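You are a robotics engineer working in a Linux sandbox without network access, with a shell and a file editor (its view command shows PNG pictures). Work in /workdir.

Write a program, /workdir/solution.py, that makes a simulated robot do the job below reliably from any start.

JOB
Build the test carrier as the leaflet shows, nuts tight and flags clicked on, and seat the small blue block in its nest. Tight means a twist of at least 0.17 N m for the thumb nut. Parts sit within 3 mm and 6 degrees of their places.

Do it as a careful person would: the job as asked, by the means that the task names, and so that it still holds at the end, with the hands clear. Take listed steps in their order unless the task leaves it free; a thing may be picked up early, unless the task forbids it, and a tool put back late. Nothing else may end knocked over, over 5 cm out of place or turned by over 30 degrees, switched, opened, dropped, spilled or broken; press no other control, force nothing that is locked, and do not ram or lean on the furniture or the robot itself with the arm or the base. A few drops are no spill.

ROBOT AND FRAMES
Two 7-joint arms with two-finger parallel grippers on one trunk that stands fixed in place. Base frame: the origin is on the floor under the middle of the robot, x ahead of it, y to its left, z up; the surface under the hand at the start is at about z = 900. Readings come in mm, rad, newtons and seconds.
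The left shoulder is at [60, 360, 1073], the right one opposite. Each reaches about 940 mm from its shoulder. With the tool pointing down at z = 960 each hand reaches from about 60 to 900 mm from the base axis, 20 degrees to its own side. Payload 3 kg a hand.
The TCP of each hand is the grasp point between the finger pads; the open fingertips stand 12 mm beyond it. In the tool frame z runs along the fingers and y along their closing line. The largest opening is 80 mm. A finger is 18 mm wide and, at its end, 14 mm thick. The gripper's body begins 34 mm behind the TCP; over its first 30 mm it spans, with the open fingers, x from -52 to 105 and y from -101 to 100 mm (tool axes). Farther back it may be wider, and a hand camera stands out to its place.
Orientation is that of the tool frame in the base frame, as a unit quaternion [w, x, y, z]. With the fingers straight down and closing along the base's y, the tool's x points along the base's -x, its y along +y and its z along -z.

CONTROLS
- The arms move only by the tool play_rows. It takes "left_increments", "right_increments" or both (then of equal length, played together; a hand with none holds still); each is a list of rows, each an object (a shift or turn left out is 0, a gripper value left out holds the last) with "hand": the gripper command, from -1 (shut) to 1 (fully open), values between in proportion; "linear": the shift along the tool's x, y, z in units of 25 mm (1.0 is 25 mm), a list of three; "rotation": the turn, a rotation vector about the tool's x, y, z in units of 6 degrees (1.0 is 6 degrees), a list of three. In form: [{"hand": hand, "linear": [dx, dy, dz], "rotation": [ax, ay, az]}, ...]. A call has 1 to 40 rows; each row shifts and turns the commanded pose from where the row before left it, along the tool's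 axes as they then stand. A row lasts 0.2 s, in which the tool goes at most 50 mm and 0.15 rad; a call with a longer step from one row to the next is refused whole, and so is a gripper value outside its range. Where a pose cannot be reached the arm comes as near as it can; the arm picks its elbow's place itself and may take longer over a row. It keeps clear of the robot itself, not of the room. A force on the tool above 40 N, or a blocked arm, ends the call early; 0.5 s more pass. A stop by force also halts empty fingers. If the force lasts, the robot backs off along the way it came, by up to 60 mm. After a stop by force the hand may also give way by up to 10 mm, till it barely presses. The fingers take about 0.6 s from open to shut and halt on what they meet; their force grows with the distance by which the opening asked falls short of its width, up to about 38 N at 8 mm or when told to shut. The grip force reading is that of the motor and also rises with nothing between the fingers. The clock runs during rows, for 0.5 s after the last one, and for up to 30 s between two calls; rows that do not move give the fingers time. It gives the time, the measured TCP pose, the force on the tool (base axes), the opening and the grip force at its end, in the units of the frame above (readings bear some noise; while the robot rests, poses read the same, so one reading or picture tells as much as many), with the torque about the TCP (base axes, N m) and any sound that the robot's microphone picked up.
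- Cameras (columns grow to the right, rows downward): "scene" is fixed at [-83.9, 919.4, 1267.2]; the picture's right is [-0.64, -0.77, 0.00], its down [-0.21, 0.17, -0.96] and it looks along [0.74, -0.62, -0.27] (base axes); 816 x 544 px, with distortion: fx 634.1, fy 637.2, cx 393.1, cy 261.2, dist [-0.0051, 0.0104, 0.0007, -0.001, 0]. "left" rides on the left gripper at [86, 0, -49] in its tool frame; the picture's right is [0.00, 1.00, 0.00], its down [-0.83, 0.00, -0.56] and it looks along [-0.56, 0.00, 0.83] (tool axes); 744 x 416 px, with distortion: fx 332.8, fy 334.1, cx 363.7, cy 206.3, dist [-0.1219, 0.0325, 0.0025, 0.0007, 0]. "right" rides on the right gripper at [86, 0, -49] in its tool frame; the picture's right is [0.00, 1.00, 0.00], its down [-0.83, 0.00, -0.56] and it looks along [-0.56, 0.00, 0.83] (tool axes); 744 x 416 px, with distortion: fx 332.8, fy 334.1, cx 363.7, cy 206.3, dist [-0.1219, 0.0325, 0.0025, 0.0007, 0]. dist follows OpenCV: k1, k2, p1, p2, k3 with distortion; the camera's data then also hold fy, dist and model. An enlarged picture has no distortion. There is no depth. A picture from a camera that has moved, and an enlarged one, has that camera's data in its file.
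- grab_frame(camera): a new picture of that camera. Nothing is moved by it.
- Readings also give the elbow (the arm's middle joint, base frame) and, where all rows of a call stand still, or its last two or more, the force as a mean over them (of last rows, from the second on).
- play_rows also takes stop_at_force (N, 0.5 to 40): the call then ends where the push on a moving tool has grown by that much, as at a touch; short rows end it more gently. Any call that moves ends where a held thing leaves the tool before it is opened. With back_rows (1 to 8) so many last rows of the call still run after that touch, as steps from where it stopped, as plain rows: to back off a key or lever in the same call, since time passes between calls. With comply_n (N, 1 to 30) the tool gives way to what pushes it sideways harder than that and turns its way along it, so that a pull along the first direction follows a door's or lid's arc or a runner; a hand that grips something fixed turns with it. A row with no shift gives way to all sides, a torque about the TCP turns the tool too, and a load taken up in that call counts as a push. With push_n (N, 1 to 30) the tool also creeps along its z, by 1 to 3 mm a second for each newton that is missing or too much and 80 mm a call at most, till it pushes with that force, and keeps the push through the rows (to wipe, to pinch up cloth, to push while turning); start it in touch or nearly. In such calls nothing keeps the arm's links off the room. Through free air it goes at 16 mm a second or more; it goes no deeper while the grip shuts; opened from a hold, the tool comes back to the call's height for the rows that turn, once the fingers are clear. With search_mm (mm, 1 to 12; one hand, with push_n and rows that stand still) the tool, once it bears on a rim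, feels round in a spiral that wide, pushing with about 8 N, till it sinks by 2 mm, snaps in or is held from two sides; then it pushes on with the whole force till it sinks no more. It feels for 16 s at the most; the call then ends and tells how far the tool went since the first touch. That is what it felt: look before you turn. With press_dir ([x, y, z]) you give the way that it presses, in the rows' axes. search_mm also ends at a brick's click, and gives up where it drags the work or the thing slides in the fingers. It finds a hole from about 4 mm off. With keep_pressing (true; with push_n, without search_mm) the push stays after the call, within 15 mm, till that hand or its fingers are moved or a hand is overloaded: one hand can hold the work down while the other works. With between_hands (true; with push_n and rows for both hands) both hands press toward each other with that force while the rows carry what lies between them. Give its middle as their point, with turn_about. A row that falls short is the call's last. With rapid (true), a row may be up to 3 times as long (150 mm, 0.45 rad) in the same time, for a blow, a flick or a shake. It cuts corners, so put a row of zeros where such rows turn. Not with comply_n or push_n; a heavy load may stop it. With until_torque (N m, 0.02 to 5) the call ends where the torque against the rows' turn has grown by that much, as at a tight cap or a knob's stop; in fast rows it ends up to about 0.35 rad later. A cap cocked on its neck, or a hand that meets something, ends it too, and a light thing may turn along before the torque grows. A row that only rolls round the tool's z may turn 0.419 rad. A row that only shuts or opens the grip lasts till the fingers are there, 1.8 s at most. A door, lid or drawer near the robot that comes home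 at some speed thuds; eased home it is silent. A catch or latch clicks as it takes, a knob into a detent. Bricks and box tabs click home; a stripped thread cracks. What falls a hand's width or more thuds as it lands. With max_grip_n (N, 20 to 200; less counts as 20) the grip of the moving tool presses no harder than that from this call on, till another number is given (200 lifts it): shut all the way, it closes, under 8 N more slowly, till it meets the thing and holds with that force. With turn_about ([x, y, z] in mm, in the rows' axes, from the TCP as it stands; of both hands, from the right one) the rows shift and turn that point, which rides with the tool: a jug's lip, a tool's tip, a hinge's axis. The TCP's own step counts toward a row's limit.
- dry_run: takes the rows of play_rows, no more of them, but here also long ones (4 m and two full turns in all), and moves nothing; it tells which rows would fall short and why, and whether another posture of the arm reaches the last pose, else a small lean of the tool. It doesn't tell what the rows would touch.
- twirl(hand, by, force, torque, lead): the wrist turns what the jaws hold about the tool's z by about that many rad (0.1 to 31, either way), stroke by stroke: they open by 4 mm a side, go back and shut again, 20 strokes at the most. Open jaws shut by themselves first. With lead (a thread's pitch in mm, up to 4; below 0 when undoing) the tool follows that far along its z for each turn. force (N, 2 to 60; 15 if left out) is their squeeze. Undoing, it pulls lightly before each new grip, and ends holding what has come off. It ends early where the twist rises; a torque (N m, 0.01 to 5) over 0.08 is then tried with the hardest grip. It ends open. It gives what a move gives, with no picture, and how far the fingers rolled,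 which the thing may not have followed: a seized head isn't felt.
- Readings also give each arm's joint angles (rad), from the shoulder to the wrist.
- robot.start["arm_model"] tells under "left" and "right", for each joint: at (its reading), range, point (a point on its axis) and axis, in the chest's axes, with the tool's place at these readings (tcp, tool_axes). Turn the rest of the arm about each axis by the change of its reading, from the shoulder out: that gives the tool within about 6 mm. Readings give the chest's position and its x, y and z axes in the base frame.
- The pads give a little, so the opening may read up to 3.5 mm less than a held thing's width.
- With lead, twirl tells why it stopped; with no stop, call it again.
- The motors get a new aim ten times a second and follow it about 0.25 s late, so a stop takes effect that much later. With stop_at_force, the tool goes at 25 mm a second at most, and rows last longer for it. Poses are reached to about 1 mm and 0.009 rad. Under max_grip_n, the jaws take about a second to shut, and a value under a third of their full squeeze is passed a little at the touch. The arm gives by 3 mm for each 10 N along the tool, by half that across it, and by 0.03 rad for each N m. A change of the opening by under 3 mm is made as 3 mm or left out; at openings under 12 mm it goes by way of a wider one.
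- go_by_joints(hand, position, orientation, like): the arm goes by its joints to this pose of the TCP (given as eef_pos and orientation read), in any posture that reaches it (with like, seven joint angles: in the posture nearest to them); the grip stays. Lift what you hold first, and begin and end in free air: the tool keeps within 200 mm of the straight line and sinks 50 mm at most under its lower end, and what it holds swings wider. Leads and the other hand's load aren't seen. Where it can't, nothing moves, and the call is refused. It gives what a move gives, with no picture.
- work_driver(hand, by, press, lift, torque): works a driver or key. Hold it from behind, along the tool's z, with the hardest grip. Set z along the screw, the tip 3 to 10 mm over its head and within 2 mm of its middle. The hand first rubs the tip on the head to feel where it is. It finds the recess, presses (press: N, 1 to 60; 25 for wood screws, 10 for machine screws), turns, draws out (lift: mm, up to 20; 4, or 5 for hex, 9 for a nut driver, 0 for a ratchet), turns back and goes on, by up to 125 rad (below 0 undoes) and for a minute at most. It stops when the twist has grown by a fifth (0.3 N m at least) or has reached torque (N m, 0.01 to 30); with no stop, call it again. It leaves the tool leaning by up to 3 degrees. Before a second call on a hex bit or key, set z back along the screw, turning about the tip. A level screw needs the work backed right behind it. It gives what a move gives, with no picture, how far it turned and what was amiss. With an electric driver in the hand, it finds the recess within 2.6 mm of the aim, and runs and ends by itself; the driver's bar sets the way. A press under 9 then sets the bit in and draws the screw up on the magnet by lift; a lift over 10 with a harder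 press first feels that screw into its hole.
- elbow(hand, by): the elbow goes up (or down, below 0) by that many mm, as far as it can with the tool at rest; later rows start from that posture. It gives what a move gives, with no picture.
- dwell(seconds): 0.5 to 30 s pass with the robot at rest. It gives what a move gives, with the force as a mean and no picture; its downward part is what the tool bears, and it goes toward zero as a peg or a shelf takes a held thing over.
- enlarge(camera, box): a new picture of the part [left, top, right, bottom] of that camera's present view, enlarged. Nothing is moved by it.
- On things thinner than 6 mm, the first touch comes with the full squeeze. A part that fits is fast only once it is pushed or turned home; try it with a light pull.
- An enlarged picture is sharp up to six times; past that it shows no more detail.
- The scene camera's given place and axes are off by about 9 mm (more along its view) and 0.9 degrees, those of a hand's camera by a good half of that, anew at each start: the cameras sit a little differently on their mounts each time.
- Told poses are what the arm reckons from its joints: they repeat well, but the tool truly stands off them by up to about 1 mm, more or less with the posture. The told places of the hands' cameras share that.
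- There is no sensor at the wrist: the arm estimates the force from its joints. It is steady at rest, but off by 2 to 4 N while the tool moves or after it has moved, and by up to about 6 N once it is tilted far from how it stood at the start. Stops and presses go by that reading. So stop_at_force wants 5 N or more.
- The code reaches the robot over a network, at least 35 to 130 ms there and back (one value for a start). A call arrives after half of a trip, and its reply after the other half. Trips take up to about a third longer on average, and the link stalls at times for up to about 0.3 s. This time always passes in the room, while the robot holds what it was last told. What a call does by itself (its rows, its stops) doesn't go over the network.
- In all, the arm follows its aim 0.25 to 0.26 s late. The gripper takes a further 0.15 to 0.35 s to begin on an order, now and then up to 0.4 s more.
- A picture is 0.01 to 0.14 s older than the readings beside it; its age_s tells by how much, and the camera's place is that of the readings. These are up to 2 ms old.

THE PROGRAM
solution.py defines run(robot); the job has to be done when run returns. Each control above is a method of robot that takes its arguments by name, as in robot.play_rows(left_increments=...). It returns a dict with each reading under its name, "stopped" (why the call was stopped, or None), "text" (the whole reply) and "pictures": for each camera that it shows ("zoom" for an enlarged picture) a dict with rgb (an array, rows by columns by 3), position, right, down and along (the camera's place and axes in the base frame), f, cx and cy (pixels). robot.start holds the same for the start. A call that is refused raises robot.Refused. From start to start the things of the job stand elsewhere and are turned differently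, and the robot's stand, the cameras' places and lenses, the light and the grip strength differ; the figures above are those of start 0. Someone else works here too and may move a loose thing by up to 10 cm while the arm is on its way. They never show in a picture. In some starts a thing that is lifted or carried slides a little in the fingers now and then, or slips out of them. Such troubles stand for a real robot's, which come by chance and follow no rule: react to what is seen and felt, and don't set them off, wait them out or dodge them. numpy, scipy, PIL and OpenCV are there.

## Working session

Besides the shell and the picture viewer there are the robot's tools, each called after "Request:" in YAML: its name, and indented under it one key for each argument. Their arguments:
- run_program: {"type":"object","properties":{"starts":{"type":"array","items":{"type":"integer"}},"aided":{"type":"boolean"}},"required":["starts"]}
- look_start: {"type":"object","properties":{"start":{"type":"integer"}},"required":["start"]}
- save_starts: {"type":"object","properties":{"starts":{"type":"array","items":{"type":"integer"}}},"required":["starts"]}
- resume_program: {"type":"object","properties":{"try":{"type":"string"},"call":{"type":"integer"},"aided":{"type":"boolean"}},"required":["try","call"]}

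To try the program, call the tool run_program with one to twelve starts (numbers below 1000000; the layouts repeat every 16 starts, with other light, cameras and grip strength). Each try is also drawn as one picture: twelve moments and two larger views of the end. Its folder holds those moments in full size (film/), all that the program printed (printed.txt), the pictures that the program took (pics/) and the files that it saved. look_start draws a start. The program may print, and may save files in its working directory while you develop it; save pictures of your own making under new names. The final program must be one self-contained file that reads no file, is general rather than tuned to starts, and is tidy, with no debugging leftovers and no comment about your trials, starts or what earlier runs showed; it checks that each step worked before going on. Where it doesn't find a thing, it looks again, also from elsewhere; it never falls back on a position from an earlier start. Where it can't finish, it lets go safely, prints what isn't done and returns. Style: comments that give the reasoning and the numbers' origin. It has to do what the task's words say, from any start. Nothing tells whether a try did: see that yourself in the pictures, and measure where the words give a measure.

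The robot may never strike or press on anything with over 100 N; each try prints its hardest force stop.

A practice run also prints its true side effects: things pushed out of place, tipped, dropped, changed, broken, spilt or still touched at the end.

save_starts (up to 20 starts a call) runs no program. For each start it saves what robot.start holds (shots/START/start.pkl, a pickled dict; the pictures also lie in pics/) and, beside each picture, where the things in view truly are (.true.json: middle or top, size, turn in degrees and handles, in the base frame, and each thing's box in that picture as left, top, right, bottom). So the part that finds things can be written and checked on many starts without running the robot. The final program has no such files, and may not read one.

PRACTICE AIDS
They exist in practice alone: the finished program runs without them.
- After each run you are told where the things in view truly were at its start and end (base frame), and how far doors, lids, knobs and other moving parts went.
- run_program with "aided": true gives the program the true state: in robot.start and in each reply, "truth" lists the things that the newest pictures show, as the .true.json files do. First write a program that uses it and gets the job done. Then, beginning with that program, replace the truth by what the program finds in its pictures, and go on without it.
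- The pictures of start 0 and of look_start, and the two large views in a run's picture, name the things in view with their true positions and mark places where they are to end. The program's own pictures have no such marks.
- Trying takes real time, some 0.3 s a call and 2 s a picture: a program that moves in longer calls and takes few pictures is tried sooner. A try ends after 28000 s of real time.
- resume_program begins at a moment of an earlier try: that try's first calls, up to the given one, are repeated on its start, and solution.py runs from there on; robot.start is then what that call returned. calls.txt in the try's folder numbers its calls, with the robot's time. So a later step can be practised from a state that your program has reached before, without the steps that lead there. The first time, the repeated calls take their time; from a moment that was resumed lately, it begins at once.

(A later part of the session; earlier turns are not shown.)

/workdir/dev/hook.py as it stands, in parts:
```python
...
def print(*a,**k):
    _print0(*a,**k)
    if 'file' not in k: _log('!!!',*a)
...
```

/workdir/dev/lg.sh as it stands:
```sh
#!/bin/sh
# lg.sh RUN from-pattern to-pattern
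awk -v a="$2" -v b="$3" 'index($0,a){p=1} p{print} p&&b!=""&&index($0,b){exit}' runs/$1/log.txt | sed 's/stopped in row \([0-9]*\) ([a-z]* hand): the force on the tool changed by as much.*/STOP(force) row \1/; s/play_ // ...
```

Request:
run_program:
  starts: [48,49,51,53,24,25,26,28,50,67,72,73]
  aided: true

```text
start 48: the program ran to its end; ended at 769 s after 392 calls; force stops 0; side effects: none; picture: runs/023_start48/film.png
truly, at the start (base frame, mm): belt jig middle [684.0, 220.0, 935.0], turned -76.0 degrees; belt bracket middle [575.0, 375.0, 915.0], turned -2.0 degrees; carrier puck middle [658.0, 62.0, 912.0], turned -174.0 degrees; spacer middle [551.0, 23.0, 908.0], turned -44.0 degrees; washer middle [535.0, 169.0, 914.0], turned -91.0 degrees; spacer middle [553.0, 226.0, 908.0], turned 94.0 degrees; washer middle [533.0, 115.0, 914.0], turned -91.0 degrees; small block middle [942.0, 119.0, 922.0], turned -138.0 degrees; thumb nut middle [557.0, -66.0, 913.0], turned -30.0 degrees; sensor flag middle [649.0, -32.0, 913.0], turned 125.0 degrees; thumb nut middle [654.0, -153.0, 913.0], turned 57.0 degrees; sensor flag middle [702.0, -47.0, 913.0], turned -103.0 degrees; parts rest middle [575.0, 375.0, 906.0], turned -2.0 degrees; parts rest middle [534.0, 142.0, 906.0], turned -1.0 degrees; carrier leaflet middle [631.0, 655.0, 1033.0], turned -87.0 degrees; plastic cup middle [800.0, 370.0, 938.0], turned -90.0 degrees
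truly, at the end (base frame, mm): belt jig middle [684.0, 220.0, 935.0], turned -76.0 degrees; belt bracket middle [684.0, 220.0, 926.0], turned -76.0 degrees; carrier puck middle [684.0, 220.0, 956.0], turned -76.0 degrees; spacer middle [694.0, 181.0, 937.0], turned -46.0 degrees; washer middle [674.0, 259.0, 955.0], turned -76.0 degrees; spacer middle [675.0, 259.0, 937.0], turned 109.0 degrees; washer middle [693.0, 181.0, 955.0], turned -76.0 degrees; small block middle [683.0, 220.0, 976.0], turned -76.0 degrees; thumb nut middle [674.0, 259.0, 970.0], turned -26.0 degrees; sensor flag middle [645.0, 211.0, 967.0], turned 63.0 degrees; thumb nut middle [693.0, 181.0, 970.0], turned 60.0 degrees; sensor flag middle [722.0, 230.0, 967.0], turned -89.0 degrees; carrier leaflet middle [631.0, 655.0, 1033.0], turned -87.0 degrees; parts rest middle [575.0, 375.0, 906.0], turned -2.0 degrees
truly, parts that move: main switch turns from 0 (shut) to 90 (open) degrees: 0 at the start, 0 to 0 on the way, 0 at the end; first lane key slides from 0 (shut) to 5 (open) mm: -0 at the start, -0 to -0 on the way, -0 at the end; second lane key slides from 0 (shut) to 5 (open) mm: -0 at the start, -0 to -0 on the way, -0 at the end; sugar syrup pump slides from 0 (shut) to 13 (open) mm: -0 at the start, -0 to -0 on the way, -0 at the end
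The carrier is built, its nuts are tight, its flags clicked on, and the block is in its nest.

start 49: the program ran to its end; ended at 760 s after 388 calls; force stops 0; side effects: none; picture: runs/023_start49/film.png
truly, at the start (base frame, mm): belt jig middle [638.0, 48.0, 935.0], turned 90.0 degrees; belt bracket middle [599.0, 179.0, 915.0], turned 2.0 degrees; carrier puck middle [648.0, -107.0, 912.0], turned -4.0 degrees; spacer middle [517.0, -118.0, 908.0], turned 74.0 degrees; washer middle [532.0, 105.0, 914.0], turned -101.0 degrees; spacer middle [789.0, 6.0, 908.0], turned 33.0 degrees; washer middle [521.0, 53.0, 914.0], turned -101.0 degrees; small block middle [892.0, 7.0, 922.0], turned -83.0 degrees; thumb nut middle [707.0, -245.0, 913.0], turned 165.0 degrees; sensor flag middle [774.0, -112.0, 913.0], turned -152.0 degrees; thumb nut middle [660.0, -192.0, 913.0], turned 104.0 degrees; sensor flag middle [541.0, -63.0, 913.0], turned 161.0 degrees; parts rest middle [599.0, 179.0, 906.0], turned 2.0 degrees; plastic cup middle [800.0, 220.0, 938.0], turned -90.0 degrees; parts rest middle [526.0, 79.0, 906.0], turned -11.0 degrees; plastic cup middle [810.0, 100.0, 938.0], turned -90.0 degrees
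truly, at the end (base frame, mm): belt jig middle [637.0, 48.0, 935.0], turned 90.0 degrees; belt bracket middle [637.0, 49.0, 926.0], turned 90.0 degrees; carrier puck middle [637.0, 48.0, 956.0], turned 89.0 degrees; spacer middle [637.0, 8.0, 937.0], turned 87.0 degrees; washer middle [637.0, 88.0, 955.0], turned -121.0 degrees; spacer middle [637.0, 88.0, 937.0], turned 48.0 degrees; washer middle [637.0, 9.0, 955.0], turned -65.0 degrees; small block middle [637.0, 48.0, 976.0], turned 180.0 degrees; thumb nut middle [637.0, 8.0, 970.0], turned 175.0 degrees; sensor flag middle [597.0, 48.0, 967.0], turned -138.0 degrees; thumb nut middle [637.0, 88.0, 970.0], turned 96.0 degrees; sensor flag middle [677.0, 48.0, 967.0], turned 101.0 degrees; carrier leaflet middle [611.0, 484.0, 1033.0], turned -85.0 degrees
truly, parts that move: main switch turns from 0 (shut) to 90 (open) degrees: 0 at the start, 0 to 0 on the way, 0 at the end; first lane key slides from 0 (shut) to 5 (open) mm: -0 at the start, -0 to -0 on the way, -0 at the end; sugar syrup pump slides from 0 (shut) to 13 (open) mm: -0 at the start, -0 to -0 on the way, -0 at the end
The carrier is built, its nuts are tight, its flags clicked on, and the block is in its nest.

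start 51: the program ran to its end; ended at 940 s after 426 calls; force stops 0; side effects: none; picture: runs/023_start51/film.png
truly, at the start (base frame, mm): belt jig middle [530.0, 10.0, 935.0], turned -90.0 degrees; belt bracket middle [519.0, 139.0, 915.0], turned 2.0 degrees; carrier puck middle [566.0, -139.0, 912.0], turned 91.0 degrees; spacer middle [793.0, -66.0, 908.0], turned 113.0 degrees; washer middle [430.0, 18.0, 914.0], turned -78.0 degrees; spacer middle [678.0, -47.0, 908.0], turned -81.0 degrees; washer middle [441.0, -34.0, 914.0], turned -78.0 degrees; small block middle [673.0, -216.0, 922.0], turned 24.0 degrees; thumb nut middle [433.0, -325.0, 913.0], turned 163.0 degrees; sensor flag middle [636.0, 52.0, 913.0], turned -97.0 degrees; thumb nut middle [614.0, -46.0, 913.0], turned 0.0 degrees; sensor flag middle [480.0, -137.0, 913.0], turned 157.0 degrees; carrier leaflet middle [534.0, 438.0, 1033.0], turned -86.0 degrees; parts rest middle [519.0, 139.0, 906.0], turned 2.0 degrees; spirit measure middle [710.0, 280.0, 944.0], turned -90.0 degrees; plastic cup middle [700.0, 170.0, 938.0], turned -90.0 degrees
truly, at the end (base frame, mm): belt jig middle [529.0, 10.0, 935.0], turned -90.0 degrees; belt bracket middle [530.0, 10.0, 926.0], turned 90.0 degrees; carrier puck middle [529.0, 10.0, 956.0], turned 90.0 degrees; spacer middle [529.0, -29.0, 937.0], turned 127.0 degrees; washer middle [529.0, 50.0, 955.0], turned -105.0 degrees; spacer middle [529.0, 50.0, 937.0], turned -81.0 degrees; washer middle [530.0, -30.0, 955.0], turned -60.0 degrees; small block middle [530.0, 11.0, 976.0], turned 90.0 degrees; thumb nut middle [530.0, -30.0, 970.0], turned 154.0 degrees; sensor flag middle [569.0, 10.0, 967.0], turned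 -127.0 degrees; thumb nut middle [529.0, 50.0, 970.0], turned 8.0 degrees; sensor flag middle [489.0, 10.0, 967.0], turned -114.0 degrees; carrier leaflet middle [534.0, 438.0, 1033.0], turned -86.0 degrees
truly, parts that move: sugar syrup pump slides from 0 (shut) to 13 (open) mm: -0 at the start, -0 to -0 on the way, -0 at the end
Setback: the thumb nut has not come along.
The carrier is built, its nuts are tight, its flags clicked on, and the block is in its nest.

start 53: the program ran to its end; ended at 736 s after 380 calls; force stops 0; side effects: none; picture: runs/023_start53/film.png
truly, at the start (base frame, mm): belt jig middle [571.0, 53.0, 935.0], turned -96.0 degrees; belt bracket middle [630.0, 209.0, 915.0], turned 2.0 degrees; carrier puck middle [615.0, -105.0, 912.0], turned -90.0 degrees; spacer middle [531.0, 191.0, 908.0], turned -48.0 degrees; washer middle [465.0, 28.0, 914.0], turned -92.0 degrees; spacer middle [665.0, 134.0, 908.0], turned 9.0 degrees; washer middle [464.0, -26.0, 914.0], turned -92.0 degrees; small block middle [749.0, -37.0, 922.0], turned 94.0 degrees; thumb nut middle [641.0, -265.0, 913.0], turned -103.0 degrees; sensor flag middle [461.0, 176.0, 913.0], turned 83.0 degrees; thumb nut middle [476.0, -85.0, 913.0], turned -38.0 degrees; sensor flag middle [575.0, -259.0, 913.0], turned 49.0 degrees; carrier leaflet middle [571.0, 476.0, 1033.0], turned -83.0 degrees; parts rest middle [630.0, 209.0, 906.0], turned 2.0 degrees; plastic cup middle [750.0, 220.0, 938.0], turned -90.0 degrees; spirit measure middle [760.0, 330.0, 944.0], turned -90.0 degrees
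truly, at the end (base frame, mm): belt jig middle [571.0, 52.0, 935.0], turned -96.0 degrees; belt bracket middle [572.0, 53.0, 926.0], turned 84.0 degrees; carrier puck middle [572.0, 52.0, 956.0], turned -97.0 degrees; spacer middle [567.0, 13.0, 937.0], turned -54.0 degrees; washer middle [576.0, 93.0, 955.0], turned -67.0 degrees; spacer middle [576.0, 92.0, 937.0], turned 2.0 degrees; washer middle [567.0, 13.0, 955.0], turned -97.0 degrees; small block middle [571.0, 52.0, 976.0], turned 83.0 degrees; thumb nut middle [567.0, 13.0, 970.0], turned -101.0 degrees; sensor flag middle [532.0, 57.0, 967.0], turned -13.0 degrees; thumb nut middle [576.0, 92.0, 970.0], turned -52.0 degrees; sensor flag middle [611.0, 48.0, 967.0], turned 71.0 degrees; carrier leaflet middle [571.0, 476.0, 1033.0], turned -83.0 degrees
truly, parts that move: main switch turns from 0 (shut) to 90 (open) degrees: 0 at the start, 0 to 0 on the way, 0 at the end; first lane key slides from 0 (shut) to 5 (open) mm: -0 at the start, -0 to -0 on the way, -0 at the end
The carrier is built, its nuts are tight, its flags clicked on, and the block is in its nest.

start 24: the program ran to its end; ended at 880 s after 460 calls; force stops 0; side effects: none; picture: runs/023_start24/film.png
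truly, at the start (base frame, mm): belt jig middle [618.0, 201.0, 935.0], turned -84.0 degrees; belt bracket middle [684.0, 345.0, 915.0], turned -28.0 degrees; carrier puck middle [665.0, 45.0, 912.0], turned -90.0 degrees; spacer middle [593.0, 365.0, 908.0], turned -102.0 degrees; washer middle [512.0, 280.0, 914.0], turned -75.0 degrees; spacer middle [522.0, 112.0, 908.0], turned -139.0 degrees; washer middle [526.0, 228.0, 914.0], turned -75.0 degrees; small block middle [727.0, 186.0, 922.0], turned -4.0 degrees; thumb nut middle [796.0, 130.0, 913.0], turned -113.0 degrees; sensor flag middle [539.0, 68.0, 913.0], turned 152.0 degrees; thumb nut middle [710.0, 245.0, 913.0], turned -112.0 degrees; sensor flag middle [676.0, -158.0, 913.0], turned -72.0 degrees; parts rest middle [519.0, 254.0, 906.0], turned 15.0 degrees; carrier leaflet middle [615.0, 644.0, 1033.0], turned -84.0 degrees; parts rest middle [684.0, 345.0, 906.0], turned -28.0 degrees; first lane key middle [503.0, -188.0, 775.0], slid to -0.0 (shut 0.0, open 5.0)
truly, at the end (base frame, mm): belt jig middle [618.0, 201.0, 935.0], turned -84.0 degrees; belt bracket middle [617.0, 202.0, 926.0], turned -84.0 degrees; carrier puck middle [617.0, 201.0, 956.0], turned -84.0 degrees; spacer middle [614.0, 241.0, 937.0], turned -111.0 degrees; washer middle [622.0, 161.0, 955.0], turned -84.0 degrees; spacer middle [622.0, 162.0, 937.0], turned -138.0 degrees; washer middle [613.0, 241.0, 955.0], turned -99.0 degrees; small block middle [617.0, 201.0, 976.0], turned 96.0 degrees; thumb nut middle [622.0, 161.0, 970.0], turned -144.0 degrees; sensor flag middle [577.0, 197.0, 967.0], turned 128.0 degrees; thumb nut middle [613.0, 241.0, 970.0], turned -142.0 degrees; sensor flag middle [657.0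, 205.0, 967.0], turned -36.0 degrees; carrier leaflet middle [615.0, 644.0, 1033.0], turned -84.0 degrees
truly, parts that move: first lane key slides from 0 (shut) to 5 (open) mm: -0 at the start, -0 to -0 on the way, -0 at the end; main switch turns from 0 (shut) to 90 (open) degrees: 0 at the start, 0 to 0 on the way, 0 at the end; sugar syrup pump slides from 0 (shut) to 13 (open) mm: -0 at the start, -0 to -0 on the way, -0 at the end; second lane key slides from 0 (shut) to 5 (open) mm: -0 at the start, -0 to -0 on the way, -0 at the end
Setback: the spacer has moved.
The carrier is built, its nuts are tight, its flags clicked on, and the block is in its nest.

start 25: the program ran to its end; ended at 877 s after 420 calls; force stops 0; side effects: none; picture: runs/023_start25/film.png
truly, at the start (base frame, mm): belt jig middle [475.0, 48.0, 935.0], turned 87.0 degrees; belt bracket middle [526.0, 176.0, 915.0], turned -9.0 degrees; carrier puck middle [450.0, -112.0, 912.0], turned 1.0 degrees; spacer middle [617.0, -235.0, 908.0], turned -54.0 degrees; washer middle [368.0, 125.0, 914.0], turned -84.0 degrees; spacer middle [529.0, -222.0, 908.0], turned 70.0 degrees; washer middle [373.0, 71.0, 914.0], turned -84.0 degrees; small block middle [744.0, -105.0, 922.0], turned -88.0 degrees; thumb nut middle [526.0, -307.0, 913.0], turned -75.0 degrees; sensor flag middle [595.0, -28.0, 913.0], turned 24.0 degrees; thumb nut middle [394.0, -193.0, 913.0], turned -99.0 degrees; sensor flag middle [581.0, -178.0, 913.0], turned 133.0 degrees; plastic cup middle [650.0, 170.0, 938.0], turned -90.0 degrees; parts rest middle [526.0, 176.0, 906.0], turned -9.0 degrees; spirit measure middle [660.0, 280.0, 944.0], turned -90.0 degrees; plastic cup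 middle [660.0, 50.0, 938.0], turned -90.0 degrees
truly, at the end (base frame, mm): belt jig middle [475.0, 48.0, 935.0], turned 87.0 degrees; belt bracket middle [475.0, 48.0, 926.0], turned 87.0 degrees; carrier puck middle [475.0, 48.0, 956.0], turned 87.0 degrees; spacer middle [473.0, 8.0, 937.0], turned -27.0 degrees; washer middle [473.0, 9.0, 955.0], turned -95.0 degrees; spacer middle [477.0, 88.0, 937.0], turned 96.0 degrees; washer middle [477.0, 88.0, 955.0], turned -110.0 degrees; small block middle [475.0, 49.0, 976.0], turned -4.0 degrees; thumb nut middle [473.0, 8.0, 970.0], turned -60.0 degrees; sensor flag middle [435.0, 50.0, 967.0], turned 10.0 degrees; thumb nut middle [477.0, 88.0, 970.0], turned -90.0 degrees; sensor flag middle [515.0, 46.0, 967.0], turned 87.0 degrees; carrier leaflet middle [477.0, 461.0, 1033.0], turned -84.0 degrees
truly, parts that move: sugar syrup pump slides from 0 (shut) to 13 (open) mm: -0 at the start, -0 to -0 on the way, -0 at the end; first lane key slides from 0 (shut) to 5 (open) mm: -0 at the start, -0 to -0 on the way, -0 at the end; main switch turns from 0 (shut) to 90 (open) degrees: 0 at the start, 0 to 0 on the way, 0 at the end
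Setback: the flag has moved.
Setback: a part has slipped out of the right hand.
The carrier is built, its nuts are tight, its flags clicked on, and the block is in its nest.

start 26: the program ran to its end; ended at 889 s after 420 calls; force stops 0; side effects: none; picture: runs/023_start26/film.png
truly, at the start (base frame, mm): belt jig middle [672.0, 73.0, 935.0], turned 86.0 degrees; belt bracket middle [560.0, 248.0, 915.0], turned -27.0 degrees; carrier puck middle [574.0, -92.0, 912.0], turned 78.0 degrees; spacer middle [730.0, 183.0, 908.0], turned 86.0 degrees; washer middle [562.0, 168.0, 914.0], turned -93.0 degrees; spacer middle [845.0, 72.0, 908.0], turned 154.0 degrees; washer middle [559.0, 114.0, 914.0], turned -93.0 degrees; small block middle [769.0, 38.0, 922.0], turned -11.0 degrees; thumb nut middle [642.0, -204.0, 913.0], turned 8.0 degrees; sensor flag middle [720.0, -37.0, 913.0], turned -110.0 degrees; thumb nut middle [672.0, -48.0, 913.0], turned -14.0 degrees; sensor flag middle [552.0, 56.0, 913.0], turned -61.0 degrees; carrier leaflet middle [629.0, 528.0, 1033.0], turned -90.0 degrees; parts rest middle [560.0, 248.0, 906.0], turned -27.0 degrees; spirit measure middle [810.0, 380.0, 944.0], turned -90.0 degrees; plastic cup middle [800.0, 270.0, 938.0], turned -90.0 degrees
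truly, at the end (base frame, mm): belt jig middle [671.0, 73.0, 935.0], turned 86.0 degrees; belt bracket middle [671.0, 73.0, 926.0], turned -94.0 degrees; carrier puck middle [672.0, 73.0, 956.0], turned 86.0 degrees; spacer middle [674.0, 113.0, 937.0], turned 97.0 degrees; washer middle [669.0, 34.0, 955.0], turned -94.0 degrees; spacer middle [668.0, 33.0, 937.0], turned 145.0 degrees; washer middle [675.0, 113.0, 955.0], turned -112.0 degrees; small block middle [672.0, 74.0, 976.0], turned 86.0 degrees; thumb nut middle [669.0, 33.0, 970.0], turned -7.0 degrees; sensor flag middle [712.0, 71.0, 967.0], turned -175.0 degrees; thumb nut middle [674.0, 113.0, 970.0], turned -27.0 degrees; sensor flag middle [632.0, 76.0, 967.0], turned -109.0 degrees; carrier leaflet middle [629.0, 528.0, 1033.0], turned -90.0 degrees
truly, parts that move: sugar syrup pump slides from 0 (shut) to 13 (open) mm: -0 at the start, -0 to -0 on the way, -0 at the end
Setback: the spacer has moved.
Setback: the spacer has moved.
The carrier is built, its nuts are tight, its flags clicked on, and the block is in its nest.

start 28: the program ran to its end; ended at 764 s after 383 calls; force stops 0; side effects: none; picture: runs/023_start28/film.png
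truly, at the start (base frame, mm): belt jig middle [576.0, 80.0, 935.0], turned -93.0 degrees; belt bracket middle [545.0, 222.0, 915.0], turned -29.0 degrees; carrier puck middle [748.0, -36.0, 912.0], turned -15.0 degrees; spacer middle [663.0, 121.0, 908.0], turned 82.0 degrees; washer middle [481.0, 150.0, 914.0], turned -89.0 degrees; spacer middle [464.0, -34.0, 908.0], turned -176.0 degrees; washer middle [482.0, 96.0, 914.0], turned -89.0 degrees; small block middle [573.0, -164.0, 922.0], turned -74.0 degrees; thumb nut middle [685.0, -255.0, 913.0], turned -179.0 degrees; sensor flag middle [602.0, -105.0, 913.0], turned 118.0 degrees; thumb nut middle [820.0, -207.0, 913.0], turned 21.0 degrees; sensor flag middle [623.0, -39.0, 913.0], turned 67.0 degrees; carrier leaflet middle [586.0, 516.0, 1033.0], turned -87.0 degrees; parts rest middle [545.0, 222.0, 906.0], turned -29.0 degrees; spirit measure middle [760.0, 330.0, 944.0], turned -90.0 degrees; plastic cup middle [750.0, 220.0, 938.0], turned -90.0 degrees
truly, at the end (base frame, mm): belt jig middle [576.0, 80.0, 935.0], turned -94.0 degrees; belt bracket middle [576.0, 80.0, 926.0], turned -94.0 degrees; carrier puck middle [576.0, 80.0, 956.0], turned 86.0 degrees; spacer middle [579.0, 120.0, 937.0], turned 79.0 degrees; washer middle [574.0, 40.0, 955.0], turned -109.0 degrees; spacer middle [573.0, 40.0, 937.0], turned -165.0 degrees; washer middle [579.0, 120.0, 955.0], turned -121.0 degrees; small block middle [576.0, 81.0, 976.0], turned -4.0 degrees; thumb nut middle [578.0, 120.0, 970.0], turned -176.0 degrees; sensor flag middle [536.0, 83.0, 967.0], turned 97.0 degrees; thumb nut middle [573.0, 40.0, 970.0], turned 29.0 degrees; sensor flag middle [616.0, 77.0, 967.0], turned -14.0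 degrees; carrier leaflet middle [586.0, 516.0, 1033.0], turned -87.0 degrees
truly, parts that move: main switch turns from 0 (shut) to 90 (open) degrees: 0 at the start, 0 to 0 on the way, 0 at the end; sugar syrup pump slides from 0 (shut) to 13 (open) mm: -0 at the start, -0 to -0 on the way, -0 at the end; first lane key slides from 0 (shut) to 5 (open) mm: -0 at the start, -0 to -0 on the way, -0 at the end; first cup carrier slides from 0 (shut) to 395 (open) mm: 0 at the start, 0 to 0 on the way, 0 at the end
The carrier is built, its nuts are tight, its flags clicked on, and the block is in its nest.

start 50: the program ran to its end; ended at 755 s after 383 calls; force stops 0; side effects: none; picture: runs/023_start50/film.png
truly, at the start (base frame, mm): belt jig middle [534.0, 51.0, 935.0], turned -101.0 degrees; belt bracket middle [519.0, 207.0, 915.0], turned -5.0 degrees; carrier puck middle [538.0, -134.0, 912.0], turned -106.0 degrees; spacer middle [692.0, -91.0, 908.0], turned -170.0 degrees; washer middle [413.0, 127.0, 914.0], turned -91.0 degrees; spacer middle [644.0, 109.0, 908.0], turned 165.0 degrees; washer middle [412.0, 73.0, 914.0], turned -91.0 degrees; small block middle [757.0, -160.0, 922.0], turned -89.0 degrees; thumb nut middle [660.0, -198.0, 913.0], turned -75.0 degrees; sensor flag middle [445.0, -56.0, 913.0], turned -154.0 degrees; thumb nut middle [470.0, -241.0, 913.0], turned 55.0 degrees; sensor flag middle [528.0, -257.0, 913.0], turned 106.0 degrees; plastic cup middle [700.0, 220.0, 938.0], turned -90.0 degrees; parts rest middle [519.0, 207.0, 906.0], turned -5.0 degrees; plastic cup middle [710.0, 100.0, 938.0], turned -90.0 degrees; spirit measure middle [710.0, 330.0, 944.0], turned -90.0 degrees
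truly, at the end (base frame, mm): belt jig middle [534.0, 51.0, 935.0], turned -101.0 degrees; belt bracket middle [534.0, 51.0, 926.0], turned -100.0 degrees; carrier puck middle [534.0, 51.0, 956.0], turned -101.0 degrees; spacer middle [526.0, 12.0, 937.0], turned -151.0 degrees; washer middle [527.0, 12.0, 955.0], turned -116.0 degrees; spacer middle [541.0, 90.0, 937.0], turned 154.0 degrees; washer middle [542.0, 91.0, 955.0], turned -118.0 degrees; small block middle [534.0, 51.0, 976.0], turned -11.0 degrees; thumb nut middle [541.0, 90.0, 970.0], turned -64.0 degrees; sensor flag middle [495.0, 59.0, 967.0], turned 150.0 degrees; thumb nut middle [527.0, 12.0, 970.0], turned 51.0 degrees; sensor flag middle [573.0, 44.0, 967.0], turned 140.0 degrees; carrier leaflet middle [539.0, 501.0, 1033.0], turned -86.0 degrees
truly, parts that move: sugar syrup pump slides from 0 (shut) to 13 (open) mm: -0 at the start, -0 to -0 on the way, -0 at the end; main switch turns from 0 (shut) to 90 (open) degrees: 0 at the start, 0 to 0 on the way, 0 at the end; first lane key slides from 0 (shut) to 5 (open) mm: -0 at the start, -0 to -0 on the way, -0 at the end
The carrier is built, its nuts are tight, its flags clicked on, and the block is in its nest.

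start 67: the program ran to its end; ended at 995 s after 344 calls; force stops 0; side effects: none; picture: runs/023_start67/film.png
truly, at the start (base frame, mm): belt jig middle [530.0, 10.0, 935.0], turned -90.0 degrees; belt bracket middle [519.0, 139.0, 915.0], turned 2.0 degrees; carrier puck middle [566.0, -139.0, 912.0], turned 91.0 degrees; spacer middle [793.0, -66.0, 908.0], turned 113.0 degrees; washer middle [430.0, 19.0, 914.0], turned -78.0 degrees; spacer middle [678.0, -47.0, 908.0], turned -81.0 degrees; washer middle [441.0, -34.0, 914.0], turned -78.0 degrees; small block middle [673.0, -216.0, 922.0], turned 24.0 degrees; thumb nut middle [433.0, -325.0, 913.0], turned 163.0 degrees; sensor flag middle [636.0, 52.0, 913.0], turned -97.0 degrees; thumb nut middle [614.0, -46.0, 913.0], turned 0.0 degrees; sensor flag middle [480.0, -137.0, 913.0], turned 157.0 degrees; plastic cup middle [700.0, 170.0, 938.0], turned -90.0 degrees; parts rest middle [519.0, 139.0, 906.0], turned 2.0 degrees; spirit measure middle [710.0, 280.0, 944.0], turned -90.0 degrees; plastic cup middle [710.0, 50.0, 938.0], turned -90.0 degrees
truly, at the end (base frame, mm): belt jig middle [530.0, 10.0, 935.0], turned -90.0 degrees; belt bracket middle [541.0, -298.0, 902.0], turned 61.0 degrees; carrier puck middle [601.0, -149.0, 912.0], turned 80.0 degrees; spacer middle [793.0, -66.0, 908.0], turned 113.0 degrees; washer middle [430.0, 19.0, 914.0], turned -78.0 degrees; spacer middle [720.0, -120.0, 908.0], turned -98.0 degrees; washer middle [450.0, -120.0, 901.0], turned -82.0 degrees; small block middle [779.0, -269.0, 922.0], turned 22.0 degrees; thumb nut middle [433.0, -325.0, 913.0], turned 163.0 degrees; sensor flag middle [636.0, 52.0, 913.0],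 turned -97.0 degrees; thumb nut middle [686.0, 24.0, 911.0], turned 20.0 degrees; sensor flag middle [445.0, -203.0, 913.0], turned -179.0 degrees; carrier leaflet middle [534.0, 439.0, 1033.0], turned -86.0 degrees
truly, parts that move: sugar syrup pump slides from 0 (shut) to 13 (open) mm: -0 at the start, -0 to -0 on the way, -0 at the end; first cup carrier slides from 0 (shut) to 395 (open) mm: 0 at the start, 0 to 0 on the way, 0 at the end; main switch turns from 0 (shut) to 90 (open) degrees: 0 at the start, 0 to 0 on the way, 0 at the end
Setback: the thumb nut has not come along.
GAVE UP the thumb nut is nowhere to be seen
Setback: the flag has not come along.
solution.py:1963: UserWarning: Gimbal lock detected. Setting third angle to zero since it is not possible to uniquely determine all angles.
  if after: after(self,r,*a)
solution.py:526: UserWarning: Gimbal lock detected. Setting third angle to zero since it is not possible to uniquely determine all angles.
  match = fit([(view, thing) for view in views], freedom, (reach, reach * 0.6, reach * 0.35), others)
Setback: the block has not come along.
Setback: the spacer has not come along.
Setback: the bracket has not come along.
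Setback: the puck has not come along.
Setback: the washer has not come along.

start 72: the program ran to its end; ended at 901 s after 314 calls; force stops 0; side effects: tc washer1 on the floor; tc bracket is still touched; picture: runs/023_start72/film.png
truly, at the start (base frame, mm): belt jig middle [618.0, 201.0, 935.0], turned -84.0 degrees; belt bracket middle [684.0, 345.0, 915.0], turned -28.0 degrees; carrier puck middle [665.0, 45.0, 912.0], turned -90.0 degrees; spacer middle [593.0, 365.0, 908.0], turned -102.0 degrees; washer middle [512.0, 280.0, 914.0], turned -75.0 degrees; spacer middle [522.0, 112.0, 908.0], turned -139.0 degrees; washer middle [526.0, 228.0, 914.0], turned -75.0 degrees; small block middle [727.0, 186.0, 922.0], turned -4.0 degrees; thumb nut middle [796.0, 130.0, 913.0], turned -113.0 degrees; sensor flag middle [539.0, 68.0, 913.0], turned 152.0 degrees; thumb nut middle [710.0, 245.0, 913.0], turned -112.0 degrees; sensor flag middle [676.0, -158.0, 913.0], turned -72.0 degrees; parts rest middle [519.0, 254.0, 906.0], turned 15.0 degrees; carrier leaflet middle [615.0, 643.0, 1033.0], turned -84.0 degrees; parts rest middle [684.0, 345.0, 906.0], turned -28.0 degrees; first lane key middle [503.0, -188.0, 775.0], slid to -0.0 (shut 0.0, open 5.0)
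truly, at the end (base frame, mm): belt jig middle [618.0, 201.0, 935.0], turned -84.0 degrees; belt bracket middle [675.0, 342.0, 1002.0], turned -28.0 degrees; carrier puck middle [660.0, -1.0, 912.0], turned -81.0 degrees; spacer middle [593.0, 365.0, 908.0], turned -102.0 degrees; washer middle [512.0, 280.0, 914.0], turned -75.0 degrees; spacer middle [522.0, 112.0, 908.0], turned -139.0 degrees; washer middle [434.0, 122.0, 1.0], turned -138.0 degrees; small block middle [727.0, 186.0, 922.0], turned -4.0 degrees; thumb nut middle [796.0, 130.0, 913.0], turned -113.0 degrees; sensor flag middle [539.0, 68.0, 913.0], turned 152.0 degrees; thumb nut middle [784.0, 261.0, 913.0], turned -32.0 degrees; sensor flag middle [601.0, -121.0, 913.0], turned -57.0 degrees; parts rest middle [684.0, 345.0, 906.0], turned -28.0 degrees; plastic cup middle [800.0, 370.0, 938.0], turned -90.0 degrees; plastic cup middle [828.0, 251.0, 938.0], turned -98.0 degrees; parts rest middle [519.0, 254.0, 906.0], turned 15.0 degrees
truly, parts that move: first lane key slides from 0 (shut) to 5 (open) mm: -0 at the start, -0 to -0 on the way, -0 at the end; main switch turns from 0 (shut) to 90 (open) degrees: 0 at the start, 0 to 0 on the way, 0 at the end; sugar syrup pump slides from 0 (shut) to 13 (open) mm: -0 at the start, -0 to -0 on the way, -0 at the end; second lane key slides from 0 (shut) to 5 (open) mm: -0 at the start, -0 to -0 on the way, -0 at the end
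Setback: the thumb nut has not come along.
GAVE UP the thumb nut is nowhere to be seen
Setback: the washer has not come along.
GAVE UP the washer is nowhere to be seen
Setback: the puck has not come along.
Setback: the flag has not come along.
solution.py:1963: UserWarning: Gimbal lock detected. Setting third angle to zero since it is not possible to uniquely determine all angles.
  if after: after(self,r,*a)
solution.py:526: UserWarning: Gimbal lock detected. Setting third angle to zero since it is not possible to uniquely determine all angles.
  match = fit([(view, thing) for view in views], freedom, (reach, reach * 0.6, reach * 0.35), others)
Setback: the bracket has not come along.
Setback: there is no room to set the bracket down.
Setback: there is no room to set the bracket down.
Setback: there is no room to set the bracket down.
Setback: there is no room to set the bracket down.
Setback: there is no room to set the bracket down.
Setback: there is no room to set the bracket down.
GAVE UP the bracket could not be put in its place
stand clear: there is no room to set the bracket down
Traceback (most recent call last):
  File "solution.py", line 2047, in run
    try: _run_drop(robot,n)
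         ~~~~~~~~~^^^^^^^^^
  File "solution.py", line 2042, in _run_drop
    job.stand_clear()
    ~~~~~~~~~~~~~~~^^
  File "solution.py", line 1877, in stand_clear
    self.set_aside(part)
    ~~~~~~~~~~~~~~^^^^^^
  File "solution.py", line 1962, in g
    r=f(self,*a,**k)
  File "solution.py", line 1641, in set_aside
    tool, short = plan_staging(self.arms, part, seat, self.others(part), self.bare_spots)
                  ~~~~~~~~~~~~^^^^^^^^^^^^^^^^^^^^^^^^^^^^^^^^^^^^^^^^^^^^^^^^^^^^^^^^^^^
  File "solution.py", line 1181, in plan_staging
    raise Trouble(f'there is no room to set the {shape.name} down')
<run_path>.Trouble: there is no room to set the bracket down

start 73: the program ran to its end; ended at 1079 s after 419 calls; force stops 0; side effects: none; picture: runs/023_start73/film.png
truly, at the start (base frame, mm): belt jig middle [475.0, 48.0, 935.0], turned 87.0 degrees; belt bracket middle [526.0, 176.0, 915.0], turned -9.0 degrees; carrier puck middle [450.0, -112.0, 912.0], turned 1.0 degrees; spacer middle [617.0, -235.0, 908.0], turned -54.0 degrees; washer middle [368.0, 125.0, 914.0], turned -84.0 degrees; spacer middle [529.0, -222.0, 908.0], turned 70.0 degrees; washer middle [373.0, 71.0, 914.0], turned -84.0 degrees; small block middle [744.0, -105.0, 922.0], turned -88.0 degrees; thumb nut middle [526.0, -307.0, 913.0], turned -75.0 degrees; sensor flag middle [595.0, -28.0, 913.0], turned 24.0 degrees; thumb nut middle [394.0, -193.0, 913.0], turned -99.0 degrees; sensor flag middle [581.0, -178.0, 913.0], turned 133.0 degrees; parts rest middle [526.0, 176.0, 906.0], turned -9.0 degrees; carrier leaflet middle [477.0, 461.0, 1033.0], turned -84.0 degrees; plastic cup middle [650.0, 170.0, 938.0], turned -90.0 degrees; spirit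 measure middle [660.0, 280.0, 944.0], turned -90.0 degrees
truly, at the end (base frame, mm): belt jig middle [475.0, 48.0, 935.0], turned 87.0 degrees; belt bracket middle [526.0, 176.0, 915.0], turned -9.0 degrees; carrier puck middle [750.0, -269.0, 912.0], turned -14.0 degrees; spacer middle [617.0, -235.0, 908.0], turned -54.0 degrees; washer middle [368.0, 125.0, 914.0], turned -84.0 degrees; spacer middle [452.0, -191.0, 909.0], turned 95.0 degrees; washer middle [479.0, -120.0, 901.0], turned -114.0 degrees; small block middle [660.0, -119.0, 922.0], turned -91.0 degrees; thumb nut middle [526.0, -307.0, 913.0], turned -75.0 degrees; sensor flag middle [571.0, -91.0, 913.0], turned 27.0 degrees; thumb nut middle [388.0, -88.0, 913.0], turned -150.0 degrees; sensor flag middle [504.0, -202.0, 907.0], turned 27.0 degrees; carrier leaflet middle [477.0, 461.0, 1033.0], turned -84.0 degrees
truly, parts that move: sugar syrup pump slides from 0 (shut) to 13 (open) mm: -0 at the start, -0 to -0 on the way, -0 at the end; first lane key slides from 0 (shut) to 5 (open) mm: -0 at the start, -0 to -0 on the way, -0 at the end; main switch turns from 0 (shut) to 90 (open) degrees: 0 at the start, 0 to 0 on the way, 0 at the end; first cup carrier slides from 0 (shut) to 395 (open) mm: 0 at the start, 0 to 0 on the way, 0 at the end
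Setback: the thumb nut has not come along.
Setback: the puck has not come along.
Setback: the spacer has not come along.
solution.py:1963: UserWarning: Gimbal lock detected. Setting third angle to zero since it is not possible to uniquely determine all angles.
  if after: after(self,r,*a)
solution.py:526: UserWarning: Gimbal lock detected. Setting third angle to zero since it is not possible to uniquely determine all angles.
  match = fit([(view, thing) for view in views], freedom, (reach, reach * 0.6, reach * 0.35), others)
Setback: the spacer has moved.
GAVE UP the spacer could not be put in its place
Setback: the block has not come along.
Setback: the washer has not come along.
Setback: the flag has not come along.
```

```bash
cd /workdir; cp -r src /tmp/src_023b
python - <<'E'
import re,glob,numpy as np
for f in sorted(glob.glob('runs/023*/log.txt')):
    J={'l':[],'r':[]}
    for l in open(f):
        m=re.match(r"  #(\d+) t\d+ (\w) .* J \[(.*?)\] sw (\d+)",l)
        if m: J[m[2]].append([int(m[1]),*map(float,m[3].split(',')),int(m[4])])
    s=f.split('/')[1]
    for h in J:
        a=np.array(J[h]); s+='  %s j1 %.1f..%.1f j2 %.1f..%.1f j3 %.1f..%.1f sw max %d (#%d) p90 %d'%(h,a[:,1].min(),a[:,1].max(),a[:,2].min(),a[:,2].max(),a[:,3].min(),a[:,3].max(),a[:,4].max(),a[a[:,4].argmax(),0],np.percentile(a[:,4],90))
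    print(s,open(f).read().split('\n')[-2])
E
W=200 dev/lg.sh 023_start26 "spacer has moved" "> place" | head -70
```

```text
023_start24  l j1 -0.7..0.4 j2 -0.7..1.0 j3 -0.1..1.0 sw max 94 (#176) p90 62  r j1 -0.2..0.6 j2 -0.9..0.7 j3 -0.5..0.3 sw max 167 (#3) p90 89 END [1663 real, 56 cpu]
023_start25  l j1 -0.3..0.7 j2 -0.8..0.5 j3 -0.2..0.4 sw max 79 (#12) p90 37  r j1 -0.5..0.6 j2 -0.8..0.8 j3 -0.3..0.8 sw max 87 (#3) p90 43 END [1737 real, 73 cpu]
023_start26  l j1 -0.3..0.7 j2 -0.9..1.0 j3 -0.5..0.6 sw max 211 (#420) p90 39  r j1 -0.4..0.6 j2 -0.8..0.9 j3 -0.3..0.8 sw max 98 (#301) p90 97 END [1680 real, 73 cpu]
023_start28  l j1 -0.2..0.5 j2 -0.8..0.5 j3 -0.4..0.3 sw max 122 (#98) p90 26  r j1 -0.1..0.7 j2 -0.8..0.9 j3 -0.4..0.9 sw max 125 (#383) p90 104 END [1610 real, 47 cpu]
023_start48  l j1 -0.3..0.6 j2 -0.8..1.2 j3 -0.4..0.6 sw max 141 (#392) p90 51  r j1 -0.6..0.4 j2 -0.8..0.9 j3 -0.4..0.6 sw max 136 (#3) p90 69 END [1581 real, 42 cpu]
023_start49  l j1 -0.3..0.5 j2 -0.8..0.9 j3 -0.2..0.6 sw max 73 (#12) p90 52  r j1 -0.1..0.9 j2 -0.9..1.1 j3 -0.6..0.6 sw max 220 (#388) p90 60 END [1556 real, 50 cpu]
023_start50  l j1 -0.1..0.4 j2 -0.8..0.4 j3 -0.3..0.2 sw max 80 (#26) p90 78  r j1 -0.6..0.8 j2 -0.8..0.9 j3 -0.3..1.0 sw max 123 (#186) p90 80 END [1482 real, 34 cpu]
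023_start51  l j1 -0.4..1.3 j2 -0.8..0.8 j3 -0.7..0.4 sw max 144 (#76) p90 44  r j1 -0.4..0.5 j2 -0.8..0.9 j3 -0.2..0.5 sw max 80 (#3) p90 37 END [1766 real, 124 cpu]
023_start53  l j1 -0.2..0.4 j2 -0.7..0.4 j3 -0.2..0.3 sw max 62 (#26) p90 60  r j1 -0.3..0.7 j2 -0.8..1.1 j3 -0.3..0.8 sw max 99 (#3) p90 70 END [1571 real, 41 cpu]
023_start67  l j1 -0.2..0.8 j2 -0.8..1.0 j3 -0.8..0.6 sw max 186 (#91) p90 51  r j1 -0.8..0.7 j2 -0.8..0.8 j3 -0.3..1.4 sw max 200 (#150) p90 93 END [1649 real, 377 cpu]
023_start72  l j1 -2.6..0.1 j2 -1.1..0.9 j3 -0.1..2.5 sw max 239 (#165) p90 126  r j1 -1.0..0.6 j2 -0.8..0.9 j3 -0.3..1.6 sw max 176 (#256) p90 153 END [1482 real, 317 cpu]
023_start73  l j1 -0.3..0.9 j2 -0.9..0.7 j3 -0.5..0.9 sw max 199 (#169) p90 62  r j1 -0.4..0.7 j2 -0.8..0.8 j3 -0.3..0.5 sw max 92 (#156) p90 28 END [1811 real, 332 cpu]
!!! Setback: the spacer has moved.
> relocate spacer [280 real, 25 cpu]
> search [280 real, 25 cpu]
 #82 t175 l n13 hand80 [776.7 190.1 1110.6 -1.6 -9.8 -0.2] F [0.3, 0.4, 0.8] w 80.0 J [0.0, 0.6, 0.3] sw 20 (2s) 
 #83 look 24 left
 #84 t178 l n13 hand80 [713.5 37.6 1110.1 86.2 -10.1 -0.1] F [0.6, 0.9, 0.8] w 80.0 J [0.4, 0.5, 0.1] sw 8 (2s) 
 #85 look 25 left
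 #86 t182 l n18 hand80 [339.5 520.1 1248.6 15.3 -0.3 -0.1] F [0.4, -0.3, 1.2] w 80.0 J [-0.0, -0.8, -0.3] sw 101 (3s) 
 #87 t187 r n20 hand80 [785.3 -137.7 1109.1 12.6 -19.9 0.2] F [-1.0, -0.3, -1.4] w 80.0 J [0.1, 0.6, 0.2] sw 15 (3s) 
 #88 look 26 right
 recheck v24 jig 1.0; cup 0.5; block 0.5;
 found spacer [793.6 76.8 900. -0. 0. 0. ] truth [([675.0, 113.0, 937.0], 97.0, 0), ([793.0, 77.0, 908.0], 152.0, 0)]
> pick spacer [310 real, 31 cpu]
> choose_grasp spacer [310 real, 31 cpu]
 grasp left yaw 60 bends [-4. -4.2 -15.1 0. 5. 0. 0. ] room 0.4 cost 36.7
 #89 t207 r n20 hand80 [340.8 -521.1 1249. -14.9 -0.3 -0.3] F [0.3, 1.0, -1.3] w 80.0 J [-0.4, -0.7, -0.0] sw 14 (145s) 
 #90 t211 l n19 hand33 [788.9 71.7 1019.4 121.9 -15.1 0.4] F [-0.1, -1.8, 1.4] w 33.3 J [0.4, 0.9, 0.1] sw 9 (20s) 
 #91 look 27 left
 recheck v27 jig 0.4; cup 0.5; block 0.4; flag MISSING; spacer 0.3; ERR [0.9 -0. 0. ] yaw -0.0 tt 0
 #92 t213 l n3 hand33 [788.9 71.8 1018.9 121.9 -15.1 0.4] F [-0.2, -2.0, 0.9] w 33.3 J [0.4, 0.9, 0.1] sw 9 (1s) 
 #93 t217 l n18 stop10 [788.7 71.8 935.1 121.9 -15.1 0.4] F [-0.2, -0.8, 2.4] w 33.3 J [0.4, 0.9, 0.1] sw 10 (4s) 
 #94 look 28 left
 fit v28 0.00 spacer [793.9 77. 900. -0. 0. 0. ] ERR [0.9 -0. 0. ] yaw -0.0 tt 0;
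 #95 t219 l n9 [788.8 71.5 1019.2 121.9 -15.1 0.4] F [-2.1, 0.0, 1.7] w 33.3 J [0.4, 0.9, 0.1] sw 8 (2s) 
!!! Setback: the spacer has moved.
> relocate spacer [499 real, 40 cpu]
> search [499 real, 40 cpu]
 #96 t228 l n40 hand80 [600.5 -0.8 1090.4 -107.1 19.1 0.2] F [-0.8, -0.1, 2.2] w 79.7 J [0.1, 0.2, 0.6] sw 29 (9s) 
 #97 t230 l n9 [796.7 77.6 1110. -113.9 19.9 0. ] F [-1.3, 0.8, 0.9] w 79.7 J [0.1, 0.6, 0.4] sw 40 (2s) 
 #98 look 29 left
 #99 t236 l n24 hand80 [734.2 135.4 1109.8 18.5 -0.1 0.1] F [-0.5, -0.7, 1.1] w 79.7 J [0.2, 0.5, 0.1] sw 10 (4s) 
 #100 look 30 left
 #101 t239 l n13 hand80 [676.6 8.5 1110.6 104.8 -9.9 -0.2] F [-2.0, -0.7, 1.8] w 79.7 J [0.6, 0.4, -0.0] sw 1 (2s) 
 #102 look 31 left
 recheck v29 jig 0.8; cup 0.9; block 0.2; flag 0.8;
 found spacer [793.4 76.5 900. 0. -0. 0. ] truth [([675.0, 113.0, 937.0], 97.0, 0), ([793.0, 77.0, 908.0], 152.0, 0)]
> pick spacer [530 real, 46 cpu]
> choose_grasp spacer [530 real, 46 cpu]
 grasp left yaw 225 bends [0. 5.2 10.4 0. 5. 0. 0. ] room 2.7 cost 29.0
 #103 t261 l n35 hand33 [792.8 76.7 1020.9 -63.7 10.3 -0. ] F [-1.5, -0.5, 1.4] w 33.0 J [0.3, 0.9, 0.2] sw 16 (13s) 
 #104 look 32 left
 recheck v32 jig 0.4; cup 0.6; block 0.7; flag 0.7; spacer 0.3; ERR [0.5 -0.2 0. ] yaw -0.0 tt 0
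 #105 t262 l n3 hand33 [792.7 76.5 1020.9 -63.7 10.3 -0. ] F [-1.4, -0.6, 1.3] w 33.0 J [0.3, 0.9, 0.2] sw 16 (1s) 
 #106 t266 l n18 stop10 [792.7 76.2 937.3 -63.6 10.3 -0. ] F [-1.4, -1.0, 2.2] w 33.0 J [0.3, 0.9, 0.2] sw 20 (4s) 
 #107 look 33 left
 fit v33 0.54 spacer [792.2 76.9 900. 0. -0. 0. ] ERR [-0.8 -0.1 0. ] yaw 0.0 tt 0;
 #108 t268 l n3 [791.8 76.8 937.2 -63.7 10.3 -0. ] F [-1.0, -0.7, 2.0] w 33.0 J [0.3, 0.9, 0.2] sw 21 (1s) 
 #109 t269 l n4 stop10 [791.4 76.3 921.2 -63.7 10.3 -0. ] F [-0.4, -1.0, 2.5] w 33.0 J [0.3, 0.9, 0.2] sw 21 (1s) 
 #110 t270 l n1 hand0 [791.4 76.3 921.1 -63.7 10.3 -0. ] F [-0.3, -1.1, 2.5] w 16.6 J [0.3, 0.9, 0.2] sw 21 (1s) 
 #111 t275 l n22 stop15 [791.1 75.7 1020.8 -63.6 10.3 -0. ] F [-0.2, -0.9, 0.8] w 16.6 J [0.3, 0.9, 0.2] sw 17 (7s) 
 #112 look 34 left
 hold v34 0.98 moved [0.31 0.05 -0.33 0.49 1.95 0.09] [792.2 77.2 999.8 5.1 -1. 1.7] ERR [0.1 -1.1 -0.2] yaw 0.0 tt 1
> place spacer [582 real, 54 cpu]
```

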